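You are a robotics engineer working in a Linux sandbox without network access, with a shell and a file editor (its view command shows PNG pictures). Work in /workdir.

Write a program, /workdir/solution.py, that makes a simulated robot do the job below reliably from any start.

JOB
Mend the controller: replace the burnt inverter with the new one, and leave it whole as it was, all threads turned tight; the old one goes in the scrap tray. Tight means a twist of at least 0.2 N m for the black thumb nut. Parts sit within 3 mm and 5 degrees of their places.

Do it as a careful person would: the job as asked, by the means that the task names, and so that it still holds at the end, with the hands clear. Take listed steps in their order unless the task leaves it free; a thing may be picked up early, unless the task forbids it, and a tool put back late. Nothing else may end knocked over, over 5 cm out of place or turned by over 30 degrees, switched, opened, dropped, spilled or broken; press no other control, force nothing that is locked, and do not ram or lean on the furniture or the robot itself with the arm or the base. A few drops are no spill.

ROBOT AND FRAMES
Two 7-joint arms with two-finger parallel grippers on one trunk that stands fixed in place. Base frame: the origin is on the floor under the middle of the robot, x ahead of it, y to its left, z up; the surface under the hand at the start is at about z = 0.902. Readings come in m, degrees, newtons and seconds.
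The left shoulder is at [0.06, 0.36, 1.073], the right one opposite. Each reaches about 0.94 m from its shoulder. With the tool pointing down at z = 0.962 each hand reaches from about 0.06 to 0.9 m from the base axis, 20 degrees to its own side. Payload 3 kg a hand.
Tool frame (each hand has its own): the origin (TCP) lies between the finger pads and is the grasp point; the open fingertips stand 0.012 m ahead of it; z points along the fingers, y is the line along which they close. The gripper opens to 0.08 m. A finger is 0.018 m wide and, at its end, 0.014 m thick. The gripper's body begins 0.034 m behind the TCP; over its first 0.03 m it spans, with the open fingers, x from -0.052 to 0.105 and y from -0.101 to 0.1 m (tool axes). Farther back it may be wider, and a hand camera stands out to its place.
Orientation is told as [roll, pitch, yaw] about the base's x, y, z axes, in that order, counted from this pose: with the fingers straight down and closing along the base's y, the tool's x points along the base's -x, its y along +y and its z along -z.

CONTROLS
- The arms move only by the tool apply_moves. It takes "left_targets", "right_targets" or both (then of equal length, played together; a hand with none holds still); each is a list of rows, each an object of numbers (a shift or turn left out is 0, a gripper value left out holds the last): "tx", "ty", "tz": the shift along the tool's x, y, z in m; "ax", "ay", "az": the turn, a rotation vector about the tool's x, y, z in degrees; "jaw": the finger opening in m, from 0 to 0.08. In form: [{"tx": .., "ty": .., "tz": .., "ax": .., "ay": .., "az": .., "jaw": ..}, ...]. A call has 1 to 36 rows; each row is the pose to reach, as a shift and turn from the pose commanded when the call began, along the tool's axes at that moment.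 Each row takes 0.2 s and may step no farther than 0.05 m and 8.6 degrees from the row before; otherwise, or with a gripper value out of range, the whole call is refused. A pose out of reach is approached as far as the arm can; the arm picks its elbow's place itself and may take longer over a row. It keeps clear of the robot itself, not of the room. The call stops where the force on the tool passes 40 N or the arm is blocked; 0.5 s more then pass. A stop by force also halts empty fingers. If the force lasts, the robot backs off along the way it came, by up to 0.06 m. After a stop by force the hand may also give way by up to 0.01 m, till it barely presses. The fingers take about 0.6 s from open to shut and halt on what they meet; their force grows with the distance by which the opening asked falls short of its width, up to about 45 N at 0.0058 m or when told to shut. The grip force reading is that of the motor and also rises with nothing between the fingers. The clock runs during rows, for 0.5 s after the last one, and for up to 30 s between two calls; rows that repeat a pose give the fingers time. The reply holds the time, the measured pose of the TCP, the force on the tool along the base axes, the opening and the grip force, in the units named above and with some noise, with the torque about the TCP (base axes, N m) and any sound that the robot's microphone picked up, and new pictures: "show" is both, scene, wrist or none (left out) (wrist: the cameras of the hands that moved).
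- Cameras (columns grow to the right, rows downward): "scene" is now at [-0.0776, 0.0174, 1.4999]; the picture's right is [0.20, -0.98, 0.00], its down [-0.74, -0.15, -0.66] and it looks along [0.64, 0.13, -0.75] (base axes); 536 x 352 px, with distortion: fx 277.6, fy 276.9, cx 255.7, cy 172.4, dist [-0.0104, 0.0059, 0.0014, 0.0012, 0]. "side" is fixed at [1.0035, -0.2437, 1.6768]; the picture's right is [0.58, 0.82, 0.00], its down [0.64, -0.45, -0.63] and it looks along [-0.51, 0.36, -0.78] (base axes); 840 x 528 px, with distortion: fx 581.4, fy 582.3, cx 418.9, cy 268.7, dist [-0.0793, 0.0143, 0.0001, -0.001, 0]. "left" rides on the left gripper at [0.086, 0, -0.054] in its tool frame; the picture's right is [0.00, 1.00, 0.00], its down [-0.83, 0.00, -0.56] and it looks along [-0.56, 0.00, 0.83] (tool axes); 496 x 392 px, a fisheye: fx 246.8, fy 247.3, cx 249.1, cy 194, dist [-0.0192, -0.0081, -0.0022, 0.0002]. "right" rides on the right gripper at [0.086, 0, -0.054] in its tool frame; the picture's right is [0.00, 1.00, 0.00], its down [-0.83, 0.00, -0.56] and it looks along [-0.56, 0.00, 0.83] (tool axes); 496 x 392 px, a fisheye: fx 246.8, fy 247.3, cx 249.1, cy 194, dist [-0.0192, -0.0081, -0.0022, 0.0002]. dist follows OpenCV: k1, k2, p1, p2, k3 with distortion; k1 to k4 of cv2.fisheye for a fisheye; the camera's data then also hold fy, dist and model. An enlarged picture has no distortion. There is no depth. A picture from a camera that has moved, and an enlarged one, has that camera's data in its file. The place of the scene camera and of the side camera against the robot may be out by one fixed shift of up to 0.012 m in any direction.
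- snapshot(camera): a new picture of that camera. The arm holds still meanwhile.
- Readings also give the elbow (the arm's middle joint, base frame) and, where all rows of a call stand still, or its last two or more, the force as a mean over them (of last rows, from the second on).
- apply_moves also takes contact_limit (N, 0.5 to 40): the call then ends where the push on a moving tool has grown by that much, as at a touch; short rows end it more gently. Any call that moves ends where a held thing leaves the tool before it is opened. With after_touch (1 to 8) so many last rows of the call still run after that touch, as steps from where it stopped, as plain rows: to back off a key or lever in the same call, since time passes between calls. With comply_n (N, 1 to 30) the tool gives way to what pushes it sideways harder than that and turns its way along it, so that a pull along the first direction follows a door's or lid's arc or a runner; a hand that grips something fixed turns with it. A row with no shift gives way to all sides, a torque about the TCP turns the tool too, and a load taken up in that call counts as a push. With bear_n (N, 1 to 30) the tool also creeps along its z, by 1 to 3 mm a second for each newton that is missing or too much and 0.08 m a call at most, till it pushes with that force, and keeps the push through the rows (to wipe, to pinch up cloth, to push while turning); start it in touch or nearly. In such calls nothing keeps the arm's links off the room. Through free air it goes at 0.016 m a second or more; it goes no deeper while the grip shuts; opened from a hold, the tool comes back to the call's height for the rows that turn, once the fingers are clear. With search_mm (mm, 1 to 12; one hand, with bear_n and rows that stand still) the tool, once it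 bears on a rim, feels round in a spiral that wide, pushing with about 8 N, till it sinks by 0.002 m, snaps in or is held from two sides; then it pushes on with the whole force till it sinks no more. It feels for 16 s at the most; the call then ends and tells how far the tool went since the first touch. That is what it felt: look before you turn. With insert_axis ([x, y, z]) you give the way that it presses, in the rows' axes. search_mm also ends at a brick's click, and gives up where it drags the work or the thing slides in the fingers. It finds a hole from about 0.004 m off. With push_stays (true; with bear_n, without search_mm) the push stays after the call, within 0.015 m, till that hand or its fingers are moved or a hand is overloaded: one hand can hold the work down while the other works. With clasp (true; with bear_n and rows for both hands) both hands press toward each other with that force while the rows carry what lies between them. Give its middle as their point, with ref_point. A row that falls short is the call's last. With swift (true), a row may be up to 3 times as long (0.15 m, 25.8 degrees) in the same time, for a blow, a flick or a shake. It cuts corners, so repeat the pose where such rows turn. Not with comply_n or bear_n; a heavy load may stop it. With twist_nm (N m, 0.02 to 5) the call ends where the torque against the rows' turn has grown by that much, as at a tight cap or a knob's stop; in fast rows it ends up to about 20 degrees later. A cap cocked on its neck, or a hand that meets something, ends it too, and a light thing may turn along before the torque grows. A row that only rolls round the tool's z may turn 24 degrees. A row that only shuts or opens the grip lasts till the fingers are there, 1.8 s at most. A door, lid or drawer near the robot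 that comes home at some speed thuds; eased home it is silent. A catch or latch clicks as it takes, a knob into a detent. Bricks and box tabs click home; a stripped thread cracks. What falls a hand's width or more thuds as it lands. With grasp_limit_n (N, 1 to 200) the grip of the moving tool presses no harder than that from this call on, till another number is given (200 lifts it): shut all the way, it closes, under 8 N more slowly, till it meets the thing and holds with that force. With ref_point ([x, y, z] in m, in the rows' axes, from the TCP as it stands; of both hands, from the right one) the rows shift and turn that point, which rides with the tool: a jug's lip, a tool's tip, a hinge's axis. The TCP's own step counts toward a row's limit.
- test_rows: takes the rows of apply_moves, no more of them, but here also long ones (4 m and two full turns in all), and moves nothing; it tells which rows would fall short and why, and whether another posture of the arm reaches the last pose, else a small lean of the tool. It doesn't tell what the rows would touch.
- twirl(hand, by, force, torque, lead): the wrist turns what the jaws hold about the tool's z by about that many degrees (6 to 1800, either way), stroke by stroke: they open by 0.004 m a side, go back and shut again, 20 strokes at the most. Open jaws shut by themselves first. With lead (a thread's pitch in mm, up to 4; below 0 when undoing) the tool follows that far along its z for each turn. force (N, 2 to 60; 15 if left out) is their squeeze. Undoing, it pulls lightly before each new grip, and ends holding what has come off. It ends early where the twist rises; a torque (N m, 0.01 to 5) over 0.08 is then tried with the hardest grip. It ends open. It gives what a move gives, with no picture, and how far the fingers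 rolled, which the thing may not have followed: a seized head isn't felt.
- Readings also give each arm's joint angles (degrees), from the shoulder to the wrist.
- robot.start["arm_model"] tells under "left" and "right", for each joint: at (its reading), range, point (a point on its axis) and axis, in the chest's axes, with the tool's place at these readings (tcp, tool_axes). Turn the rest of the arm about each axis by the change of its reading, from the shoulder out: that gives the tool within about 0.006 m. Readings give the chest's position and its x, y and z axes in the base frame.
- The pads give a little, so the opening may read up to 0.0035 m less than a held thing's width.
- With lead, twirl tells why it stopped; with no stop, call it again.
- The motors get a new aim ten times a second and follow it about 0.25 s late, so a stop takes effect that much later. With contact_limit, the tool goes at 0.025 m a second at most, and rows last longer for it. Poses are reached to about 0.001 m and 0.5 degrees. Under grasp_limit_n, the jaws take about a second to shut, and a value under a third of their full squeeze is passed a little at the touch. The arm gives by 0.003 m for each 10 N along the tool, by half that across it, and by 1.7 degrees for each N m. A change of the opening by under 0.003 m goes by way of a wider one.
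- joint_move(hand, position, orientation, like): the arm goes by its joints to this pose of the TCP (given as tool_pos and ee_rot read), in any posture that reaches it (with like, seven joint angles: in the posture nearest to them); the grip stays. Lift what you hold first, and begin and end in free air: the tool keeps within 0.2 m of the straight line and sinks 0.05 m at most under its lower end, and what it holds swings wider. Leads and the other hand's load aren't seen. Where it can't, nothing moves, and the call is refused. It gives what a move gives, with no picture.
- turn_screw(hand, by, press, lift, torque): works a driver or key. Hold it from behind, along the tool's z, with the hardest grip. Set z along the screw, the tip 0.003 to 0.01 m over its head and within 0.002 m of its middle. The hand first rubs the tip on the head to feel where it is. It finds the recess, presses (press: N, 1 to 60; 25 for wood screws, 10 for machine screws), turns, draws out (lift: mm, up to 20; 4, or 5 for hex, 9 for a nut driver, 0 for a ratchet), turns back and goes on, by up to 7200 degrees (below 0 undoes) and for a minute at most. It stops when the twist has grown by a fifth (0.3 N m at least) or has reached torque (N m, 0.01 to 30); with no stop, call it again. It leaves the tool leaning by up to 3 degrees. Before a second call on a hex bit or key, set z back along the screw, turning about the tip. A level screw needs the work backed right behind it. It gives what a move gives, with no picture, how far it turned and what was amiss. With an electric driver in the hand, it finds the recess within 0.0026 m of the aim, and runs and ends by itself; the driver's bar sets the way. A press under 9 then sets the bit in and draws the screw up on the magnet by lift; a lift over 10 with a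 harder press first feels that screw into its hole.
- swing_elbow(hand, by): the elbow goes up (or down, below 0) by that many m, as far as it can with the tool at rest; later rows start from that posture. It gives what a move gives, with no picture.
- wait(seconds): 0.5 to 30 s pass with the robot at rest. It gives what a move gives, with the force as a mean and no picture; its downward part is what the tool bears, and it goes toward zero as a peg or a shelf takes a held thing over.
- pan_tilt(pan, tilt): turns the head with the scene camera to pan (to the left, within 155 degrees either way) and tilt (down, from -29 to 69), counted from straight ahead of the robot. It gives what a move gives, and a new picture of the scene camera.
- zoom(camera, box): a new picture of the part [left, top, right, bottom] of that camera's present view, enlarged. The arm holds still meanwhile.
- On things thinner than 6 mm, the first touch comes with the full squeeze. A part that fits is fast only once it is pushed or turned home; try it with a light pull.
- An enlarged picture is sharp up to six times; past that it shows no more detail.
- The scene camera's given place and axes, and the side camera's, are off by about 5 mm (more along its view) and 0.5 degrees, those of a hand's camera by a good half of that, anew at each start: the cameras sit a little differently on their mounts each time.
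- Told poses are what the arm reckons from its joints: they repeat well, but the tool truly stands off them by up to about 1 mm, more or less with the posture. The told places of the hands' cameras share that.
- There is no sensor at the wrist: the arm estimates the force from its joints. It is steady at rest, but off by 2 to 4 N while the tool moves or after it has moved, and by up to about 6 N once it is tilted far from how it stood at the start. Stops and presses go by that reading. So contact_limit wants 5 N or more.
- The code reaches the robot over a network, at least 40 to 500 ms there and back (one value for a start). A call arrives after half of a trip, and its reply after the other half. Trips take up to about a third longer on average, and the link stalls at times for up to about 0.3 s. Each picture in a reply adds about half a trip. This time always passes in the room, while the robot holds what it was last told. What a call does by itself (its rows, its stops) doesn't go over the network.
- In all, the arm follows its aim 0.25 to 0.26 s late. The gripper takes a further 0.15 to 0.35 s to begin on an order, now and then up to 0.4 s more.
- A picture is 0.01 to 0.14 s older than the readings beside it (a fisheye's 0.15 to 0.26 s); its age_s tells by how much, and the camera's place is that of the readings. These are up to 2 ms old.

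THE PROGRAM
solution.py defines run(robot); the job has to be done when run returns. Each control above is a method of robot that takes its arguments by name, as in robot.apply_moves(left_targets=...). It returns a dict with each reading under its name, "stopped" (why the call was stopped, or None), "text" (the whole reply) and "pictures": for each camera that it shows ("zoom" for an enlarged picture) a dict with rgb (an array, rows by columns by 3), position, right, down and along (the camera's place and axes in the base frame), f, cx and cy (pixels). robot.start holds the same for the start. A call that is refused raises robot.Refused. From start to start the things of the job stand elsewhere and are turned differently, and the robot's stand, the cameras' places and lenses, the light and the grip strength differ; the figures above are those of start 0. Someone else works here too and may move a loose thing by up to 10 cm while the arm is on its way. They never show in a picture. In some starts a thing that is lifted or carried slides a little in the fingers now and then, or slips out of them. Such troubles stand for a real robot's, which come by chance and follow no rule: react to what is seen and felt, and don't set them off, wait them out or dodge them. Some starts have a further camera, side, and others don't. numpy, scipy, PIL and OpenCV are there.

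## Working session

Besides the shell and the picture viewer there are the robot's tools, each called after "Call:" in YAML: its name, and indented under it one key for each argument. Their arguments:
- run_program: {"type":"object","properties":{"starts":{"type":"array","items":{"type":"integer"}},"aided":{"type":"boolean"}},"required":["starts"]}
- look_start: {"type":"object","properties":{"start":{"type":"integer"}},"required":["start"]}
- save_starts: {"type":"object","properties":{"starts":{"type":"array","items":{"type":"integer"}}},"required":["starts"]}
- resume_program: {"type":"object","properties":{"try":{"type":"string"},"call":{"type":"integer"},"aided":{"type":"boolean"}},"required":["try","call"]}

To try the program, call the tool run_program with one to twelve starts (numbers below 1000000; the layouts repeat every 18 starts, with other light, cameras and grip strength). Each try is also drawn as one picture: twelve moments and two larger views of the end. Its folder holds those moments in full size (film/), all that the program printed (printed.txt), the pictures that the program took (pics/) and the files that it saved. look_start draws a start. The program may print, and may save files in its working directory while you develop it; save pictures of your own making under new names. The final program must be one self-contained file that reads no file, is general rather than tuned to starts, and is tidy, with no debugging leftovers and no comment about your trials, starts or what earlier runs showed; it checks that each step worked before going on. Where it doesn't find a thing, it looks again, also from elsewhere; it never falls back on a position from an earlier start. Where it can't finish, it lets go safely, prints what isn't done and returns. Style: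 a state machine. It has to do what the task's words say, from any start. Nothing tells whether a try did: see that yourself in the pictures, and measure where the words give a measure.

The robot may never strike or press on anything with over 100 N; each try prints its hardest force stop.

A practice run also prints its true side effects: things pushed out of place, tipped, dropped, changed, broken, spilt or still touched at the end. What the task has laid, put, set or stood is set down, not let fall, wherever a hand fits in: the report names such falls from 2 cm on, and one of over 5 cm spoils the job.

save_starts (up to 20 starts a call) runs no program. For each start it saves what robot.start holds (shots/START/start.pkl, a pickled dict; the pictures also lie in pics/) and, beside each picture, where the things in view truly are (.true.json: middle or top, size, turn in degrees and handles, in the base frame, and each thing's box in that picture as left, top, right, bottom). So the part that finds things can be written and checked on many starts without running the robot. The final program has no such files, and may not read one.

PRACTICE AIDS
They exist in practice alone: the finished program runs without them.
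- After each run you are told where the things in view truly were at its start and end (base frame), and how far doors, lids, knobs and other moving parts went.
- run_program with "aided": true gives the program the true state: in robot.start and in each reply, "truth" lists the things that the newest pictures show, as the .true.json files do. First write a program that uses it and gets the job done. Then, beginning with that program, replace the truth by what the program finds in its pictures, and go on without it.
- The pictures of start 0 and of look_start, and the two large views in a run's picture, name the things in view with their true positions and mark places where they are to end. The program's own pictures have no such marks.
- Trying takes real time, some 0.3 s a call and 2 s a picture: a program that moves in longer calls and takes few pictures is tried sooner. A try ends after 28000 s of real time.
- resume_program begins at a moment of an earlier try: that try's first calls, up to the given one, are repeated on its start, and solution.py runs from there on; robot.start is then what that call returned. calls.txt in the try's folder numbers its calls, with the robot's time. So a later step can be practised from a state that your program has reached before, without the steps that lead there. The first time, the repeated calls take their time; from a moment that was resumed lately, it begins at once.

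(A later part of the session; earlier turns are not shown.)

```bash
cd /workdir && wc -l src/* && cat src/f_job.py
```

```text
  102 src/a_geom.py
   90 src/b1_shape.py
  126 src/b2_parts.py
  192 src/c1_see.py
  173 src/c2_bench.py
  337 src/d_arm.py
  293 src/e_work.py
  536 src/f_job.py
 1849 total
# ---------------------------------------------------------------- the job

class State(enum.Enum):
    FIND = "find the things"
    DRAW_NEAR = "bring the controller within reach"
    NUTS_OFF = "take the nuts off"
    COVER_OFF = "take the cover off"
    PULL = "pull the burnt inverter"
    SCRAP = "put the burnt inverter in the scrap tray"
    PLUG = "plug the new inverter in"
    COVER_ON = "put the cover on"
    NUTS_ON = "do the nuts up tight"
    PUT_BACK = "leave the controller in its place"
    RECOVER = "clear the hands and look again"
    DONE = "done"


class Job(Worker):
    """The state machine. Each state does what is still to do of its step, and checks the outcome."""

    PITCH = 1.25 * MM
    STROKE = 240           # a multiple of the 30 degrees between a nut's corners, which the pads' grooves take
    THREAD = 9 * MM        # a nut that has risen this far is free
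    NUT_OPENING, STUD_OPENING = 0.036, 0.028
    LIGHT_GRIP = 14        # lets a nut follow its thread between the pads
    TIGHT, TIGHT_ENOUGH = 0.45, 0.3        # N m; well over what is asked, as the reading is coarse
    PLUG_PUSH = 24
    TRIES = 7

    def __init__(self, robot):
        self.base = Thing("controller", BASE)
        self.cover = Thing("cover", COVER, self.base, pose(UP * 51 * MM))
        self.nuts = [Thing("thumb nut", NUT, self.base, pose(np.array([end * STUD_X, 0, 85]) * MM))
                     for end in (1, -1)]
        self.burnt = Thing("burnt inverter", BURNT, self.base)
        self.sound = Thing("sound inverter", MODULE, self.base)
        self.spare = Thing("new inverter", MODULE, self.base)
        self.tray, self.holder = Thing("scrap tray", TRAY), Thing("spares holder", HOLDER)
        super().__init__(robot, [self.base, self.cover, *self.nuts, self.burnt, self.sound, self.spare,
                                 self.tray, self.holder])
        self.first_pose, self.drawn_by, self.scrapped = None, np.zeros(3), False
        self.machine = {State.FIND: (self.find_things, State.DRAW_NEAR),
                        State.DRAW_NEAR: (self.draw_near, State.NUTS_OFF),
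                        State.NUTS_OFF: (self.remove_nuts, State.COVER_OFF),
                        State.COVER_OFF: (self.remove_cover, State.PULL),
                        State.PULL: (self.pull_burnt, State.SCRAP),
                        State.SCRAP: (self.scrap_burnt, State.PLUG),
                        State.PLUG: (self.fit_spare, State.COVER_ON),
                        State.COVER_ON: (self.fit_cover, State.NUTS_ON),
                        State.NUTS_ON: (self.fit_nuts, State.PUT_BACK),
                        State.PUT_BACK: (self.put_back, State.DONE),
                        State.RECOVER: (self.recover, None)}

    def run(self):
        """Trouble in a step leads to RECOVER, and from there back to that step."""
        state = step = State.FIND
        troubles = collections.Counter()
        while state is not State.DONE and troubles[step] < self.TRIES:
            action, following = self.machine[state]
            try:
                action()
                state = step = following or step
            except (Trouble, ValueError, cv2.error) as trouble:      # the latter two: nothing usable in a picture
                print(f"{state.value}: {trouble}")
                troubles[step] += 1
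                state = State.RECOVER
        with contextlib.suppress(Trouble):
            self.clear_hands()
        self.report(step)

    def report(self, step):
        undone = []
        while step is not State.DONE:
            undone.append(step.value)
            _, step = self.machine[step]
        print("Not done: " + "; ".join(undone) if undone else "The controller is mended.")

    def clear_hands(self):
        for arm in sorted(self.arms, key=lambda arm: arm.load is not None):
            if arm.load:
                with contextlib.suppress(Trouble):
                    self.put_aside(arm)
            if arm.load:
                arm.move(shifted(arm.pose, UP * (Bench.HEIGHT - arm.pose[2, 3])), step=4 * MM, touch=6)
            if apart(arm.pose, arm.parking) > 0.01:
                arm.let_go()
                arm.park()

    def look_round(self):
        needed = [self.cover] + [self.base] * (not self.cover.seated)
        needed += [part for part in (self.spare, *self.nuts) if not part.seated]
        scrap = [self.tray] + [self.burnt] * (self.burnt.seat is not None and not self.burnt.seated)
        if self.scrapped:
            self.survey(needed, also=[self.tray, self.holder])
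        else:
            self.survey(needed + scrap, also=[self.holder])

    def work_spots(self):
        """Where the hands will need room."""
        return [self.spare.at, *place(self.base.pose, [(0.1, 0, 0), (-0.1, 0, 0)])]

    def lay_aside(self, thing):
        """Sees to it that a thing lies on the bench; the cover also has to be upright and clear of the controller."""
        high = thing.kind.bottom(thing.pose) > Bench.HEIGHT + 20 * MM
        near = not BASE.clears(self.base.pose, place(thing.pose, thing.kind.skin), 5 * MM)
        if high or (thing is self.cover and (near or not thing.upright)):
            self.relocate(thing, shun=self.work_spots())

    def is_home(self, thing, aside, above, turned):
        turn = min(angle_between(thing.pose @ flip, thing.home) for flip in (np.eye(4), HALF_TURN))
        return apart(thing.pose, thing.home) < aside and thing.at[2] - thing.home[2, 3] < above and turn < turned

    def in_socket(self, module):
        return self.is_home(module, 8 * MM, 10 * MM, 15)

    def sits_right(self, part):
        return self.is_home(part, 3 * MM, *((1.6 * MM, 2) if part is self.cover else (3 * MM, 5)))

    # the states

    def find_things(self):
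        if not self.base.known:
            self.look_round()
        missing = [thing.name for thing in (self.base, self.spare, self.tray) if not thing.known]
        if missing:
            raise Trouble("not to be seen: " + ", ".join(missing))
        self.first_pose = self.base.pose

    def draw_near(self):
        if not self.in_reach(self.base.pose, 6 * MM):
            goal = next((goal for goal in self.controller_places() if self.in_reach(goal, 12 * MM)), None)
            if goal is None:
                raise Trouble("the controller is out of reach")
            self.shift_controller(goal)

    def remove_nuts(self):
        shun = self.work_spots()
        if plan := self.plan_take(self.cover, self.arms, (), shun)[0]:       # the best spot is kept for the cover
            shun.extend(place(plan.goal, [(x, 0, 0) for x in both_ways(0, 0.055)]))
        for nut in self.nuts:
            if self.on_stud(nut):
                self.put_aside(self.unscrew(nut), shun)
        for nut in self.nuts:
            self.lay_aside(nut)

    def remove_cover(self):
        self.lay_aside(self.cover)

    def pull_burnt(self):
        if self.burnt.seat is None:
            self.tell_modules()
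        if not self.in_socket(self.burnt):
            return
        self.burnt.seated = True
        plan = self.plan_pull(self.bench, self.burnt)
        if not plan:
            raise Trouble("the two hands find no room at the controller")
        puller, grip, hold = plan
        helper = self.other(puller)
        puller.park()
        self.locate(helper, self.base, self.base.pose @ hold)
        self.reach_round(helper, self.base.pose @ hold, self.STUD_OPENING)
        unloaded = helper.force()
        helper.jaws(0)
        if not 3 * MM < helper.width < 11 * MM:
            raise Trouble("the fingers did not close on the stud")
        pressed = helper.press(22, unloaded)
        away = 0.07 * (unit(self.burnt.at - helper.pose[:3, 3]) + unit(puller.shoulder - self.burnt.at))
        puller.travel(shifted(self.burnt.pose @ grip.frame, away))
        self.locate(puller, self.base, self.burnt.pose @ grip.frame)
        self.grasp(puller, self.burnt, grip)
        puller.move(shifted(puller.pose, UP * 18 * MM), step=1.5 * MM)
        helper.ease_off(pressed)
        helper.jaws(self.STUD_OPENING)
        helper.move(helper.pose @ pose((0, 0, -0.06)))
        helper.park()

    def scrap_burnt(self):
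        if not any(arm.load for arm in self.arms) and self.in_tray(self.burnt):
            self.scrapped = True
            return
        arm = next((arm for arm in self.arms if arm.load), None) or self.take(self.burnt, self.tray_places())[0]
        if not self.plan_scrap(arm):
            self.put_aside(arm, self.work_spots())
            arm = self.take(self.burnt, self.tray_places())[0]
        self.locate(arm, self.tray, self.plan_scrap(arm, must=True).goal @ inverse(arm.load_pose))
        self.set_down(arm, self.plan_scrap(arm, must=True).goal)
        self.locate(arm, self.tray, arm.pose)
        self.locate(arm, self.burnt, arm.pose)
        self.scrapped = self.in_tray(self.burnt)
        if not self.scrapped:
            raise Trouble("the burnt inverter is not in the tray")

    def fit_spare(self):
        if self.in_socket(self.spare):
            arm, _ = self.take(self.spare, [self.spare.pose])
            arm.move(shifted(arm.pose, -UP * 18 * MM), step=1.5 * MM, touch=self.PLUG_PUSH)
        else:
            arm, _ = self.take(self.spare, [self.spare.home])
            self.plug_in(arm)
        arm.let_go()
        self.check_home(arm, self.spare)

    def fit_cover(self):
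        if not self.sits_right(self.cover):
            arm, _ = self.take(self.cover, [self.cover.home])
            self.locate(arm, self.base, self.cover.home @ inverse(arm.load_pose))
            self.slip_on(arm, self.cover.home, above=25 * MM, within=7 * MM)
            arm.let_go(jostle=True)
            self.check_home(arm, self.cover)
        self.cover.seated = True

    def fit_nuts(self):
        for nut in self.nuts:
            if not self.on_stud(nut):
                self.start_nut(nut)
            if not nut.seated:
                self.screw_down(nut)

    def put_back(self):
        if length(self.drawn_by) > 0.03 or angle_between(self.base.pose, self.first_pose) > 20:
            self.shift_controller(pose(self.base.at - self.drawn_by, turn_of(self.first_pose)))

    def recover(self):
        self.clear_hands()
        self.look_round()
        if self.first_pose is not None and apart(self.base.pose, shifted(self.first_pose, self.drawn_by)) > 0.02:
            self.draw_near()

    # the controller as a whole

    def in_reach(self, frame, margin):
        """Whether the arms could do their work with the controller there, or a little farther off."""
        base = Thing("controller", BASE)
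        base.pose = shifted(frame, (margin, 0, 0))
        modules = [Thing("inverter", BURNT, base, seat) for seat in SOCKETS]
        studs = place(base.pose, np.array([(STUD_X, 0, 125), (-STUD_X, 0, 125)]) * MM)
        return (all(self.handiest(stud).stretch(tool_pose(stud, 0)) < Arm.STRETCH for stud in studs)
                and all(self.plan_pull(Bench([base, *modules]), module) for module in modules))

    def controller_places(self):
        """Yields free places for the controller, the nearest first."""
        aboard = [self.base] + [thing for thing in self.bench.things if thing.seated]
        aboard += [nut for nut in self.nuts if nut.known and self.on_stud(nut)]
        obstacles = self.bench.obstacles(but=aboard)
        for span, way in itertools.product(np.arange(10, 101, 5) * MM, both_ways(*range(0, 181, 30))):
            goal = shifted(self.base.pose, -span * level((0, 0, 0), way)[:3, 0])
            on_bench = self.bench.look_up(self.bench.top, place(goal, 1.2 * BASE.corners)).all()
            if on_bench and BASE.clears(goal, obstacles, 8 * MM):
                yield goal

    def cover_places(self, shun):
        """Yields other places to which a hand can carry the loose cover, the best first."""
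        planner = self.planner(self.cover)
        holds = [plan for plan in planner.holds(self.cover.pose) if not plan.grip.blind]
        for poses in self.bench.free_places(self.cover, COVER.rests[:1], self.arms, self.cover.at, shun, spacing=0.015):
            if plan := planner.carry(holds, poses):
                yield plan.goal

    def ways_to_take(self, thing, other, frame):
        """The number of ways to take a thing if another were at a pose."""
        actual, other.pose = other.pose, frame
        holds = self.planner(thing).holds(thing.pose)
        other.pose = actual
        return len(holds)

    def make_room(self, thing):
        """Moves the loose cover or the controller, if that gives the hands more ways to take a thing."""
        def helps(other, frame):
            return self.ways_to_take(thing, other, frame) > ways

        ways = self.ways_to_take(thing, self.base, self.base.pose)
        if thing is not self.cover and not self.cover.seated and helps(self.cover, shifted(self.cover.pose, -UP)):
            for goal in self.cover_places([thing.at]):
                if helps(self.cover, goal):
                    self.relocate(self.cover, [goal])
                    return
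        for goal in self.controller_places():
            short_of_it = shifted(goal, 8 * MM * unit(self.base.at - goal[:3, 3]))
            if helps(self.base, short_of_it) and helps(self.base, goal) and self.in_reach(goal, 6 * MM):
                self.shift_controller(goal)
                return
        super().make_room(thing)

    def shift_controller(self, goal):
        """Eases the controller along the bench by its cover or, while it is open, by a stud."""
        handle, target = (self.cover, goal @ self.cover.seat) if self.cover.seated else (self.base, goal)
        plans = [Plan(arm.stretch(handle.pose @ grip.frame) + grip.cost / 50, arm, grip, target)
                 for arm, grip in itertools.product(self.arms, handle.kind.grips)
                 if grip.frame[2, 2] < -0.9 and abs(arm.roll(target @ grip.frame)) < 120
                 and arm.has_room(handle.pose @ grip.frame, opening_for(grip), self.bench.obstacles())]
        if not plans:
            raise Trouble("no hand finds room at the controller")
        _, arm, grip, _ = min(plans, key=lambda plan: plan.cost)
        self.other(arm).park()
        self.locate(arm, handle, handle.pose @ grip.frame)
        self.reach_round(arm, handle.pose @ grip.frame, opening_for(grip))
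        arm.jaws(0)
        tool = target @ grip.frame
        tool[2, 3] = arm.pose[2, 3]
        arm.move(shifted(arm.pose, UP * 2 * MM), shifted(tool, UP * 2 * MM), tool, step=3 * MM)
        arm.let_go()
        self.drawn_by += goal[:3, 3] - self.base.at
        for nut in self.nuts:
            if not nut.seated and nut.known and self.on_stud(nut):
                nut.pose = goal @ inverse(self.base.pose) @ nut.pose
        self.base.pose = goal
        self.locate(arm, handle, tool)

    def check_home(self, arm, part):
        """Measures a part and the controller in the same views."""
        part.pose = part.home
        views = self.close_views(arm, arm.pose, part.at, part.kind.radius + 30 * MM, [part, self.base])
        if self.refit(part, part.home, views, 3):
            for view in views:
                view.blockers.append((part.kind, part.pose))
            self.refit(self.base, self.base.pose, views, 2)
            if self.sits_right(part):
                part.seated = True
                return
        raise Trouble(f"the {part.name} does not sit in its place")

    def slip_on(self, arm, goal, above, within, push=6):
        """Lowers the load from just above its goal till it is nearly there, trying round about if need be."""
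        arm.travel(goal @ inverse(arm.load_pose))
        if not arm.measure_load(arm.load.kind.likeness):
            raise Trouble(f"the {arm.load.name} is not seen in the fingers as it should be")
        arm.travel(goal @ inverse(arm.load_pose))
        arm.lower(shifted(goal, UP * above) @ inverse(arm.load_pose))
        for offset in ((0, 0), *disc(3.2, sides=6)):
            arm.measure_load(0.4)       # down here a stud may be in the way
            tool = goal @ pose(np.append(offset, 0) * MM) @ inverse(arm.load_pose)
            arm.settle(shifted(tool, UP * above), 0.3 * MM)
            if arm.push_down(tool, within, push):
                return
            arm.move(shifted(tool, UP * above))
        raise Trouble(f"the {arm.load.name} does not go into its place")

    # the inverters

    def tell_modules(self):
        """Sees which inverter is the burnt one, and which way the sound one's label reads."""
        arm = self.handiest(self.base.at)
        self.other(arm).park()
        tools = [self.base.pose @ tool_pose(UP * 0.14, yaw, lean) for yaw in (90, -90) for lean in (0, 15, 30)]
        views = self.locate(arm, self.base, min(tools, key=arm.strain))
        scorch = [likeness(BURNT, self.base.pose @ seat, 1, views) for seat in SOCKETS]
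        if abs(scorch[0] - scorch[1]) < 0.2:
            raise Trouble("it is not clear which inverter is burnt")
        self.burnt.seat, self.sound.seat = SOCKETS if scorch[0] > scorch[1] else SOCKETS[::-1]
        self.spare.seat = self.burnt.seat
        self.burnt.seated = self.sound.seated = True
        self.lettering = label_patch(views[0], self.sound.pose)

    def plan_pull(self, bench, module):
        """The arm and grip for an inverter, and the other hand's hold on a stud, well apart; or None."""
        base = module.carrier.pose
        high_grips = [grip for grip in module.kind.grips if hand_shape(55).bottom(grip.frame) > -12 * MM]
        pulls = Planner(bench, module, itertools.product(self.arms, high_grips)).holds(module.pose)
        holds = [tool_pose(np.array([end * STUD_X, 0, STUD_TOP - 11]) * MM, yaw, lean)
                 for end in (1, -1) for yaw in range(0, 360, 15) for lean in (-50, -40, -30, 30, 40, 50)]
        options = []
        for helper in self.arms:
            easy = [(helper.strain(base @ hold), hold) for hold in holds]
            easy = [(strain, hold, helper.skeleton(base @ hold)) for strain, hold in easy if strain < np.inf]
            for pull in (pull for pull in pulls if pull.arm is not helper):
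                tool = module.pose @ pull.grip.frame
                bones = np.vstack([pull.arm.skeleton(stop) for stop in (tool, pull.arm.raised(tool))])
                gaps = [(distance.cdist(bones, others).min(), strain, hold) for strain, hold, others in easy]
                options += [(pull.cost + strain / 2 - 30 * gap, pull, hold)
                            for gap, strain, hold in gaps if gap > Arm.GAP]
        for _, pull, hold in sorted(options, key=lambda option: option[0]):
            beside = [(hand_shape(55), shifted(module.pose @ pull.grip.frame, UP * rise)) for rise in (0, 0.03, 0.06)]
            if self.other(pull.arm).has_room(base @ hold, self.STUD_OPENING, bench.obstacles(), beside):
                return pull.arm, pull.grip, hold
        return None

    def tray_places(self):
        floor = [place(self.tray.pose, np.array([x, 0, -13]) * MM) for x in (0, 20, -20)]
        return [BURNT.resting(BURNT.rests[0], spot, yaw) for spot in floor for yaw in range(0, 360, 30)]

    def plan_scrap(self, arm, must=False):
        holds = [Plan(0, arm, Grip(inverse(arm.load_pose), arm.width), arm.pose @ arm.load_pose)]
        plan = Planner(self.bench, self.burnt, []).carry(holds, self.tray_places())
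        if must and not plan:
            raise Trouble("the scrap tray is out of reach")
        return plan

    def in_tray(self, thing):
        return (abs(place(inverse(self.tray.pose), thing.at)) < np.array([58, 48, 18]) * MM).all()

    def plug_in(self, arm):
        socket = self.spare.home
        views = self.close_views(arm, socket @ inverse(arm.load_pose), socket[:3, 3] - UP * 12 * MM, 0.06, [self.base])
        if not self.refit(self.base, self.base.pose, views, 3):
            raise Trouble("the controller is not where it was")
        self.slip_on(arm, self.spare.home, above=14 * MM, within=4.5 * MM, push=self.PLUG_PUSH)

    # the thumb nuts

    def on_stud(self, nut):
        height = nut.at[2] - nut.home[2, 3]
        return apart(nut.pose, nut.home) < 10 * MM and -8 * MM < height < 12 * MM and nut.pose[2, 2] > 0.9

    def nut_tool(self, arm, nut, way):
        """The upright grasp on two corners of a nut from which a stroke in this way begins."""
        yaw = arm.middle_yaw(nut.at) - way * self.STROKE / 2
        height = max(0.0, nut.home[2, 3] - nut.at[2]) + 8 * MM
        return tool_pose(nut.at + UP * height, yaw + wrap(heading(nut.pose[:, 0]) - yaw, 30))

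    def locate_nut(self, arm, nut, tool):
        """Measures the cover and a nut on its stud in the same views."""
        views = self.close_views(arm, tool, nut.at, 40 * MM, [self.base, self.cover, nut])
        offset = inverse(self.cover.pose) @ nut.pose
        if not (self.refit(self.cover, self.cover.pose, views, 3)
                and self.refit(nut, self.cover.pose @ offset, views, 2) and self.on_stud(nut)):
            raise Trouble("the nut is not where it was")

    def reach_nut(self, nut, way):
        arm = self.handiest(nut.at)
        self.other(arm).park()
        nut.unseat()
        self.locate_nut(arm, nut, self.nut_tool(arm, nut, way))
        self.reach_round(arm, self.nut_tool(arm, nut, way), self.NUT_OPENING + 5 * MM)
        return arm

    def stroke(self, arm, back, turn, rise, grip):
        """Opens, rolls back, grips, and turns; angles count anticlockwise from above."""
        rows = [row(STILL, jaw=self.NUT_OPENING)] * bool(back)
        rows += [row((0, 0, 0, 0, 0, -yaw)) for yaw in rolls(0, back)]
        rows += [row((0, 0, 0, 0, 0, -back), jaw=0.0)]
        rows += [row((0, 0, -rise * (yaw - back) / turn, 0, 0, -yaw)) for yaw in rolls(back, back + turn)]
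        arm.play(rows, grasp_limit_n=grip)
        if abs(arm.width - 24.5 * MM) > 3 * MM:
            raise Trouble("the fingers did not close on the nut")

    def grip_hard(self, arm):
        """Grips a nut hard and presses on it, so that the controller does not turn along."""
        unloaded = arm.force()
        self.stroke(arm, 0, 0, 0, FULL_GRIP)
        return arm.press(18, unloaded)

    def unscrew(self, nut):
        """Ends with the nut in the hand, above its stud. One that is nearly off is tried before any stroke."""
        arm = self.reach_nut(nut, 1)
        lead, risen = self.PITCH * self.STROKE / 360, max(0.0, nut.at[2] - nut.home[2, 3])
        back, needed, top = 0, 0, arm.pose[2, 3] - risen + self.THREAD
        if risen < self.THREAD - 3.5 * MM:
            back, needed = 90, int((self.THREAD - max(0.0, risen - 1.5 * MM)) / lead) + 1
            pressed = self.grip_hard(arm)
            arm.play([row((0, 0, 0, 0, 0, -yaw)) for yaw in range(6, back + 1, 6)])
            arm.ease_off(pressed)
        for strokes in (needed, 1, 1, 2):
            for _ in range(strokes):
                self.stroke(arm, -back, self.STROKE, np.clip(top - arm.pose[2, 3], 0, lead), self.LIGHT_GRIP)
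                back = self.STROKE
            if self.comes_free(arm, nut):
                arm.seize(nut, NUT.grips[0])
                arm.rise()
                return arm
        raise Trouble("the nut does not come off its stud")

    def cover_in_sight(self, arm, nut, spread=(3, 3, 0, 0, 0, 3)):
        """Where the cover seems to be, from the hand that holds a nut; it may have turned about that."""
        blockers = self.bench.solids(but=[self.cover, self.base, nut]) + [(NUT, arm.pose @ inverse(NUT.grips[0].frame))]
        views = arm.zoom((nut.at + self.cover.at) / 2, 0.07, blockers)
        turned = [level(nut.at, yaw) @ shifted(self.cover.pose, -nut.at) for yaw in (-18, -12, -6, 6)]
        return best_fit(COVER, around(self.cover.pose, 7 * MM) + turned, views, spread)[0]

    def comes_free(self, arm, nut):
        """Lifts a nut a little while turning it on; if it is held back or the cover follows, lowers it again."""
        def seat_height():
            return (self.cover_in_sight(arm, nut, (3, 3, 4, 2, 2, 3)) @ inverse(self.cover.seat) @ nut.seat)[2, 3]

        arm.jaws(0)
        start, before = arm.pose, seat_height()
        arm.move(nudged(start, (0, 0, 8 * MM, 0, 0, 15)), step=MM, touch=8)
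        if arm.pose[2, 3] > start[2, 3] + 5 * MM and seat_height() < before + 2.5 * MM:
            return True
        arm.move(start, step=2 * MM)
        arm.jaws(self.NUT_OPENING)
        arm.settle(start)
        return False

    def start_nut(self, nut):
        """Slips a nut over its stud's tip, down to the thread."""
        arm, goal = self.take(nut, [nut.home @ level((0, 0, 0), yaw) for yaw in CORNERS])
        tip = shifted(nut.home, UP * 11 * MM)
        views = self.close_views(arm, shifted(goal, UP * 0.045) @ inverse(arm.load_pose), tip[:3, 3], 35 * MM,
                                 [self.base, self.cover])
        if not self.refit(self.cover, self.cover.pose, views, 2):
            raise Trouble("the controller is not where it was")
        tip, _ = fit_edges(STUD, tip, views, (0.6, 0.6, 0.4, 0, 0, 0))
        goal[:3, 3] = tip[:3, 3] - UP * 4 * MM
        self.slip_on(arm, goal, above=15 * MM, within=5 * MM, push=5)
        arm.let_go()

    def screw_down(self, nut):
        """Runs a nut down lightly to just over the cover, and then turns it tight."""
        arm = self.reach_nut(nut, -1)
        loose_turn = 360 * (nut.at[2] - nut.home[2, 3] - 0.9 * MM) / self.PITCH
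        back = 0
        while loose_turn > 30:
            turn = min(self.STROKE, loose_turn)
            self.stroke(arm, back, -turn, -self.PITCH * turn / 360, self.LIGHT_GRIP)
            back, loose_turn = turn, loose_turn - turn
        tight = any(self.tighten(arm, nut, back) for back in (back, *[self.STROKE] * 3))
        arm.let_go()
        nut.pose = nut.home
        self.locate_nut(arm, nut, arm.pose)
        if not tight or nut.at[2] - nut.home[2, 3] > 1.5 * MM:
            raise Trouble("the nut is not tight on the cover")
        nut.seated = True

    def tighten(self, arm, nut, back):
        """One stroke in small steps with the hardest grip; tells whether the nut twice felt tight in it.

        The lower twist has to do once the nut's corners wedge the pads apart, or the cover turns along.
        """
        arm.play([row(STILL, jaw=self.NUT_OPENING)] + [row((0, 0, 0, 0, 0, -yaw)) for yaw in rolls(0, back)])
        step = self.STROKE / 36
        untwisted = np.mean([arm.twist(roll) for roll in (-step, step) * 4])
        pressed = self.grip_hard(arm)
        cover, narrowest, twists, signs = self.cover_in_sight(arm, nut), arm.width, [0.0], 0
        while signs < 2 and len(twists) <= 36:
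            twists.append(arm.twist(step, self.PITCH * step / 360) - untwisted)
            twist, narrowest = np.mean(twists[-2:]), min(narrowest, arm.width)
            if twist > self.TIGHT or twist > self.TIGHT_ENOUGH and (
                    arm.width > narrowest + 0.6 * MM or angle_between(cover, self.cover_in_sight(arm, nut)) > 2.5):
                signs += 1
        arm.ease_off(pressed)
        return signs == 2


def run(robot):
    Job(robot).run()
```

```bash
cd /workdir && cat src/e_work.py
```

```text
# ---------------------------------------------------------------- finding and moving things

Plan = collections.namedtuple("Plan", "cost arm grip goal")


def opening_for(grip):
    return min(0.08, grip.width + PLAY)


def joined(starts, ends):
    """The easiest of the end plans whose arm and grip a start plan shares, or None."""
    costs = {(plan.arm, id(plan.grip)): plan.cost for plan in starts}
    plans = [plan._replace(cost=plan.cost + costs[key]) for plan in ends if (key := (plan.arm, id(plan.grip))) in costs]
    return min(plans, key=lambda plan: plan.cost, default=None)


class Planner:
    """Chooses the arm and the grip with which one thing gets from pose to pose."""

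    def __init__(self, bench, thing, choices):
        self.bench, self.thing, self.choices = bench, thing, list(choices)
        self.others, self.obstacles = bench.solids(but=[thing]), bench.obstacles(but=[thing])

    def strain(self, arm, grip, frame):
        kind, tool = self.thing.kind, frame @ grip.frame
        strain = arm.strain(tool, tool[2, 3] - kind.bottom(frame), [*self.others, (kind, frame)])
        failures = self.bench.failures_near(tool)
        return strain + 2 * failures if failures <= 1 or self.thing.seated else np.inf

    def has_room(self, plan):
        return plan.arm.has_room(plan.goal @ plan.grip.frame, opening_for(plan.grip), self.obstacles)

    def holds(self, frame, arriving=False):
        """The ways to take the thing from a pose, or to leave it there, the easiest first."""
        plans = [Plan(grip.cost + self.strain(arm, grip, goal), arm, grip, goal) for arm, grip in self.choices
                 if (goal := frame @ grip.askew if arriving else frame)[2, :3] @ grip.frame[:3, 2] < -0.4]
        return sorted((plan for plan in plans if plan.cost < np.inf and self.has_room(plan)),
                      key=lambda plan: plan.cost)

    def carry(self, holds, goals):
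        """The easiest of the holds that also works at one of the goals, or None."""
        plans = [Plan(cost + self.strain(arm, grip, goal) + angle_between(start, goal) / 300, arm, grip, goal)
                 for cost, arm, grip, start in holds for goal in goals]
        plans = sorted((plan for plan in plans if plan.cost < np.inf), key=lambda plan: plan.cost)
        return next(filter(self.has_room, plans), None)

    def detour(self, holds, goals):
        """A plan that sets the thing down on the shortest way to a grip that suits a goal, or None.

        Without goals, the aim is to have it upright.
        """
        kind, arms, near = self.thing.kind, {plan.arm for plan in holds}, np.array([0.6, self.thing.at[1] / 2, 0])
        goals = goals or next(self.bench.free_places(self.thing, kind.rests[:1], arms, near), [])[::3]
        last_holds = [plan for goal in goals[:4] for plan in self.holds(goal) if not plan.grip.blind]
        stops = []
        holds_at = functools.cache(lambda index, arriving: self.holds(stops[index], arriving))
        for rests, regrips in ((kind.rests[:1], 1), (kind.rests[1:], 3)):
            places = self.bench.free_places(self.thing, rests, arms, near, spacing=0.06)
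            stops += [stop for poses in itertools.islice(places, 6) for stop in poses]
            onward = last_holds
            for _ in range(regrips):
                onward = [plan._replace(cost=plan.cost + way_on.cost) for index in range(len(stops))
                          if (way_on := joined(holds_at(index, False), onward)) for plan in holds_at(index, True)]
                if plan := joined(holds, onward):
                    return plan
        return self.aside(holds, kind.rests, near)

    def aside(self, holds, rests, near, shun=()):
        """A plan that sets the thing down on a bare spot, or None."""
        holds = [plan for plan in holds if any((rest @ plan.grip.frame)[2, 2] < -0.45 for rest in rests)][:24]
        places = self.bench.free_places(self.thing, rests, {plan.arm for plan in holds}, near, shun)
        return next(filter(None, (self.carry(holds, poses) for poses in places)), None) if holds else None


class Worker:
    """Looks for things, takes them and sets them down."""

    LOOKOUTS = [((0.76, 0.21, 0.30), -125, 15), ((0.56, 0.26, 0.32), -80, 10),      # for the left hand
                ((0.70, 0.17, 0.22), -90, 5), ((0.58, 0.20, 0.22), -10, 25), ((0.80, 0.20, 0.22), -170, 30)]

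    def __init__(self, robot, things):
        link, self.bench = Link(robot), Bench(things)
        self.arms = [Arm(link, name, self.bench) for name in ("left", "right")]
        self.lettering = None

    def other(self, arm):
        return self.arms[arm is self.arms[0]]

    def handiest(self, at):
        return min(self.arms, key=lambda arm: length(at - arm.shoulder))

    def survey(self, needed, also=()):
        """Charts the bench from above, and finds the things anew, from more places if need be."""
        views, missing = [], [*needed, *also]
        for lookouts in (self.LOOKOUTS[:2], self.LOOKOUTS[2:]):
            if set(missing) & set(needed):
                views += [self.look_down(arm, *lookout) for lookout in lookouts for arm in self.arms]
                missing = [thing for thing in missing if not self.confirm(thing)]
                self.bench.chart(views)
                missing = [thing for thing in missing if not self.find(thing, views)]
                for arm in self.arms:
                    arm.park()
        self.bench.chart(views)

    def look_down(self, arm, at, yaw, lean):
        if arm.width < 0.075:
            arm.jaws(0.08)
        arm.travel(tool_pose(np.multiply(at, (1, arm.side, 1)) + UP * Bench.HEIGHT, arm.side * yaw, lean))
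        arm.calibrate()
        view = arm.snapshot()
        arm.mat = view.mat = self.bench.mat_colour(view)
        return view

    def confirm(self, thing):
        """Looks whether a thing is where it was last known, or back on its seat."""
        thing.forget()
        may_be_home = thing.seat is not None and thing.carrier.known
        for guess in thing.last_poses + ([thing.home] if may_be_home else []):
            if self.refit(thing, guess, self.inspect(thing, guess[:3, 3]), 5):
                return True
        return False

    def find(self, thing, views):
        """Looks for a thing all over the bench. Its ends look alike, so the lesser turn is assumed."""
        best, most = None, DOUBTFUL
        for spot in self.bench.sightings(thing, views, 8):
            close = self.inspect(thing, thing.resting(np.eye(4), spot, 0)[:3, 3])
            for rest in thing.rests:
                guesses = [thing.resting(rest, spot, yaw) for yaw in range(0, 180, 20)]
                frame, alike = self.fit(thing, guesses, close, 8)
                if alike > most:
                    best, most = frame, alike
            if most > PLAIN:
                break
        if best is not None:
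            last = thing.last_poses[0] if thing.last_poses else best
            thing.pose = min(best, best @ HALF_TURN, key=functools.partial(angle_between, last))
        return best is not None

    def inspect(self, thing, centre):
        """Close views of a spot where a thing may be; none if no arm gets there."""
        arm = self.handiest(centre)
        tool = arm.viewpoint(centre, thing.kind.radius)
        if arm.strain(tool) == np.inf:
            return []
        self.other(arm).park()
        return self.close_views(arm, tool, centre, thing.kind.radius + 25 * MM, [thing])

    def fit(self, thing, guesses, views, doubt):
        """The thing's best pose within some mm of a guess, and its likeness. A loose part may lean."""
        kind = thing.kind
        swing = np.degrees(MM / kind.radius)
        frame, alike = best_fit(kind, guesses, views, (doubt, doubt, 2, 0, 0, min(12, doubt * swing)))
        dice = np.random.default_rng(0)
        while kind.grips and not thing.seated:
            scatter = [0.08 * kind.radius] * 3 + [8 + 6 * swing] * 2 + [swing]
            changes = dice.normal(0, scatter, (30 if 0.1 < alike < PLAIN else 0, 6))
            tilted, more_alike = best_fit(kind, [nudged(frame, change) for change in (STILL, *changes)], views,
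                                          (3, 3, 5, 3 + 2 * swing, 3 + 2 * swing, 2 * swing))
            if more_alike <= 1.2 * alike:
                break
            frame, alike = tilted, more_alike
        if kind is NUT and abs(frame[2, 2]) < 0.7:      # on its rim it has a flat on top, and all are alike
            frame = frame @ level((0, 0, 0), heading(frame[2]) - FLATS[0])
        sunk = max(0.0, Bench.HEIGHT - 1.5 * MM + kind.hang(frame) - frame[2, 3])
        return shifted(frame, UP * sunk), alike * (1 - sunk / (7 * MM)) * self.bench.admits(thing, frame)

    def refit(self, thing, guess, views, doubt):
        """Takes the thing's pose from the views and gives its likeness, or 0 if it is not near the guess."""
        frame, alike = self.fit(thing, around(guess, 2.5 * doubt * MM), views, doubt)
        if alike < thing.kind.likeness:
            return 0.0
        thing.pose = frame
        return alike

    def close_views(self, arm, tool, centre, radius, but):
        """Views of a ball from two places; the hand ends above the given pose."""
        hover = arm.raised(tool, arm.hang(tool) + 10 * MM)
        other = self.other(arm)
        asides = [shifted(hover, level((0, 0, 0), way)[:3, :3] @ (0.07, 0, 0.02)) for way in range(0, 360, 30)]
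        asides.sort(key=lambda aside: length(((aside @ arm.mount)[:3, 3] - centre)[:2]))
        asides = (aside for aside in asides
                  if arm.strain(aside) < np.inf and arm.gap_to(other, aside) > Arm.GAP + 0.02
                  and arm.has_room(aside, arm.width, self.bench.obstacles(), other.solids(other.pose)))
        views = []
        for stop in (*itertools.islice(asides, 1), hover):
            arm.travel(stop)
            views += arm.zoom(centre, radius, self.bench.solids(but))
        return views

    def locate(self, arm, thing, tool):
        """Measures a thing's pose closely, twice if in doubt; the hand ends above the given pose."""
        for _ in range(2):
            views = self.close_views(arm, tool, thing.at, thing.kind.radius + 10 * MM, [thing])
            alike = self.refit(thing, thing.pose, views, 3)
            if not alike:
                raise Trouble(f"the {thing.name} is not where it was")
            if alike > PLAIN:
                break
        if thing.kind.flip is not None and not thing.seated:
            flipped, as_alike = self.fit(thing, [thing.pose @ thing.kind.flip], views, 3)
            if as_alike > 1.1 * alike:
                thing.pose = flipped
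        if thing.kind is MODULE and not thing.seated and thing.upright:
            if not reads_same_way(label_patch(views[0], thing.pose), self.lettering):
                thing.pose = thing.pose @ HALF_TURN
        return views

    def reach_round(self, arm, tool, opening):
        """Brings the open fingers from above to a grasp pose."""
        if abs(arm.width - opening) > 3 * MM:
            arm.jaws(opening)
        before = tool @ pose((0, 0, -20 * MM))
        arm.travel(before)
        arm.lower(before, tool)
        arm.settle(tool)

    def grasp(self, arm, thing, grip):
        tool = thing.pose @ grip.frame
        try:
            self.reach_round(arm, tool, opening_for(grip))
            arm.seize(thing, grip)
        except Trouble:
            self.bench.failed_grasps.append(tool)
            raise

    def planner(self, thing):
        return Planner(self.bench, thing, itertools.product(self.arms, thing.kind.grips))

    def plan_take(self, thing, arms, goals, shun):
        """A plan for one of these arms, and whether it leads straight to a goal."""
        planner = self.planner(thing)
        holds = [plan for plan in planner.holds(thing.pose) if plan.arm in arms]
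        if goals:
            plan = planner.carry([plan for plan in holds if not plan.grip.blind], goals)
        else:
            plan = planner.aside(holds, thing.kind.rests[:1], thing.at, shun)
        return (plan, True) if plan else (planner.detour(holds, goals) if holds else None, False)

    def take(self, thing, goals=(), shun=()):
        """Grips a thing in a way that suits one of the goals, or a bare spot; gives the arm and the goal.

        Where no grip suits both ends, the thing is set down and gripped anew on the way.
        """
        for _ in range(14):
            plan, _ = self.plan_take(thing, self.arms, goals, shun)
            if not plan:
                self.make_room(thing)
                continue
            arm = plan.arm
            self.other(arm).park()
            self.locate(arm, thing, thing.pose @ plan.grip.frame)
            plan, direct = self.plan_take(thing, [arm], goals, shun)
            if plan:
                self.grasp(arm, thing, plan.grip)
                if direct:
                    return arm, plan.goal
                self.set_down(arm, plan.goal)
                thing.pose = plan.goal @ inverse(plan.grip.askew)
        raise Trouble(f"the {thing.name} cannot be gripped as it must be")

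    def make_room(self, thing):
        """The chart makes clutter taller than it is, so a hand that finds no room may feel its way lower."""
        near = length((self.bench.clutter - thing.at)[:, :2]) < 0.15
        self.bench.clutter[near, 2] -= 6 * MM

    def set_down(self, arm, goal):
        arm.travel(goal @ inverse(arm.load_pose))
        arm.measure_load(arm.load.kind.likeness)
        tool = goal @ inverse(arm.load_pose)
        arm.lower(shifted(tool, UP * 7 * MM))
        arm.move(shifted(tool, -UP * 4 * MM), step=MM, touch=5)
        arm.let_go()

    def relocate(self, thing, goals=(), shun=()):
        arm, goal = self.take(thing, goals, shun)
        self.set_down(arm, goal)
        self.locate(arm, thing, arm.pose)

    def put_aside(self, arm, shun=()):
        """Sets the load down on a bare spot, upright if the grip allows."""
        thing, frame = arm.load, arm.pose @ arm.load_pose
        holds = [Plan(0, arm, Grip(inverse(arm.load_pose), arm.width), frame)]
        planner = Planner(self.bench, thing, [])
        near = frame[:3, 3] + 0.15 * (arm.shoulder - frame[:3, 3])
        plan = (planner.aside(holds, thing.kind.rests[:1], near, shun)
                or planner.aside(holds, thing.kind.rests, near, shun))
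        if not plan:
            raise Trouble(f"there is no room to set the {thing.name} down")
        self.set_down(arm, plan.goal)
        self.locate(arm, thing, arm.pose)
```

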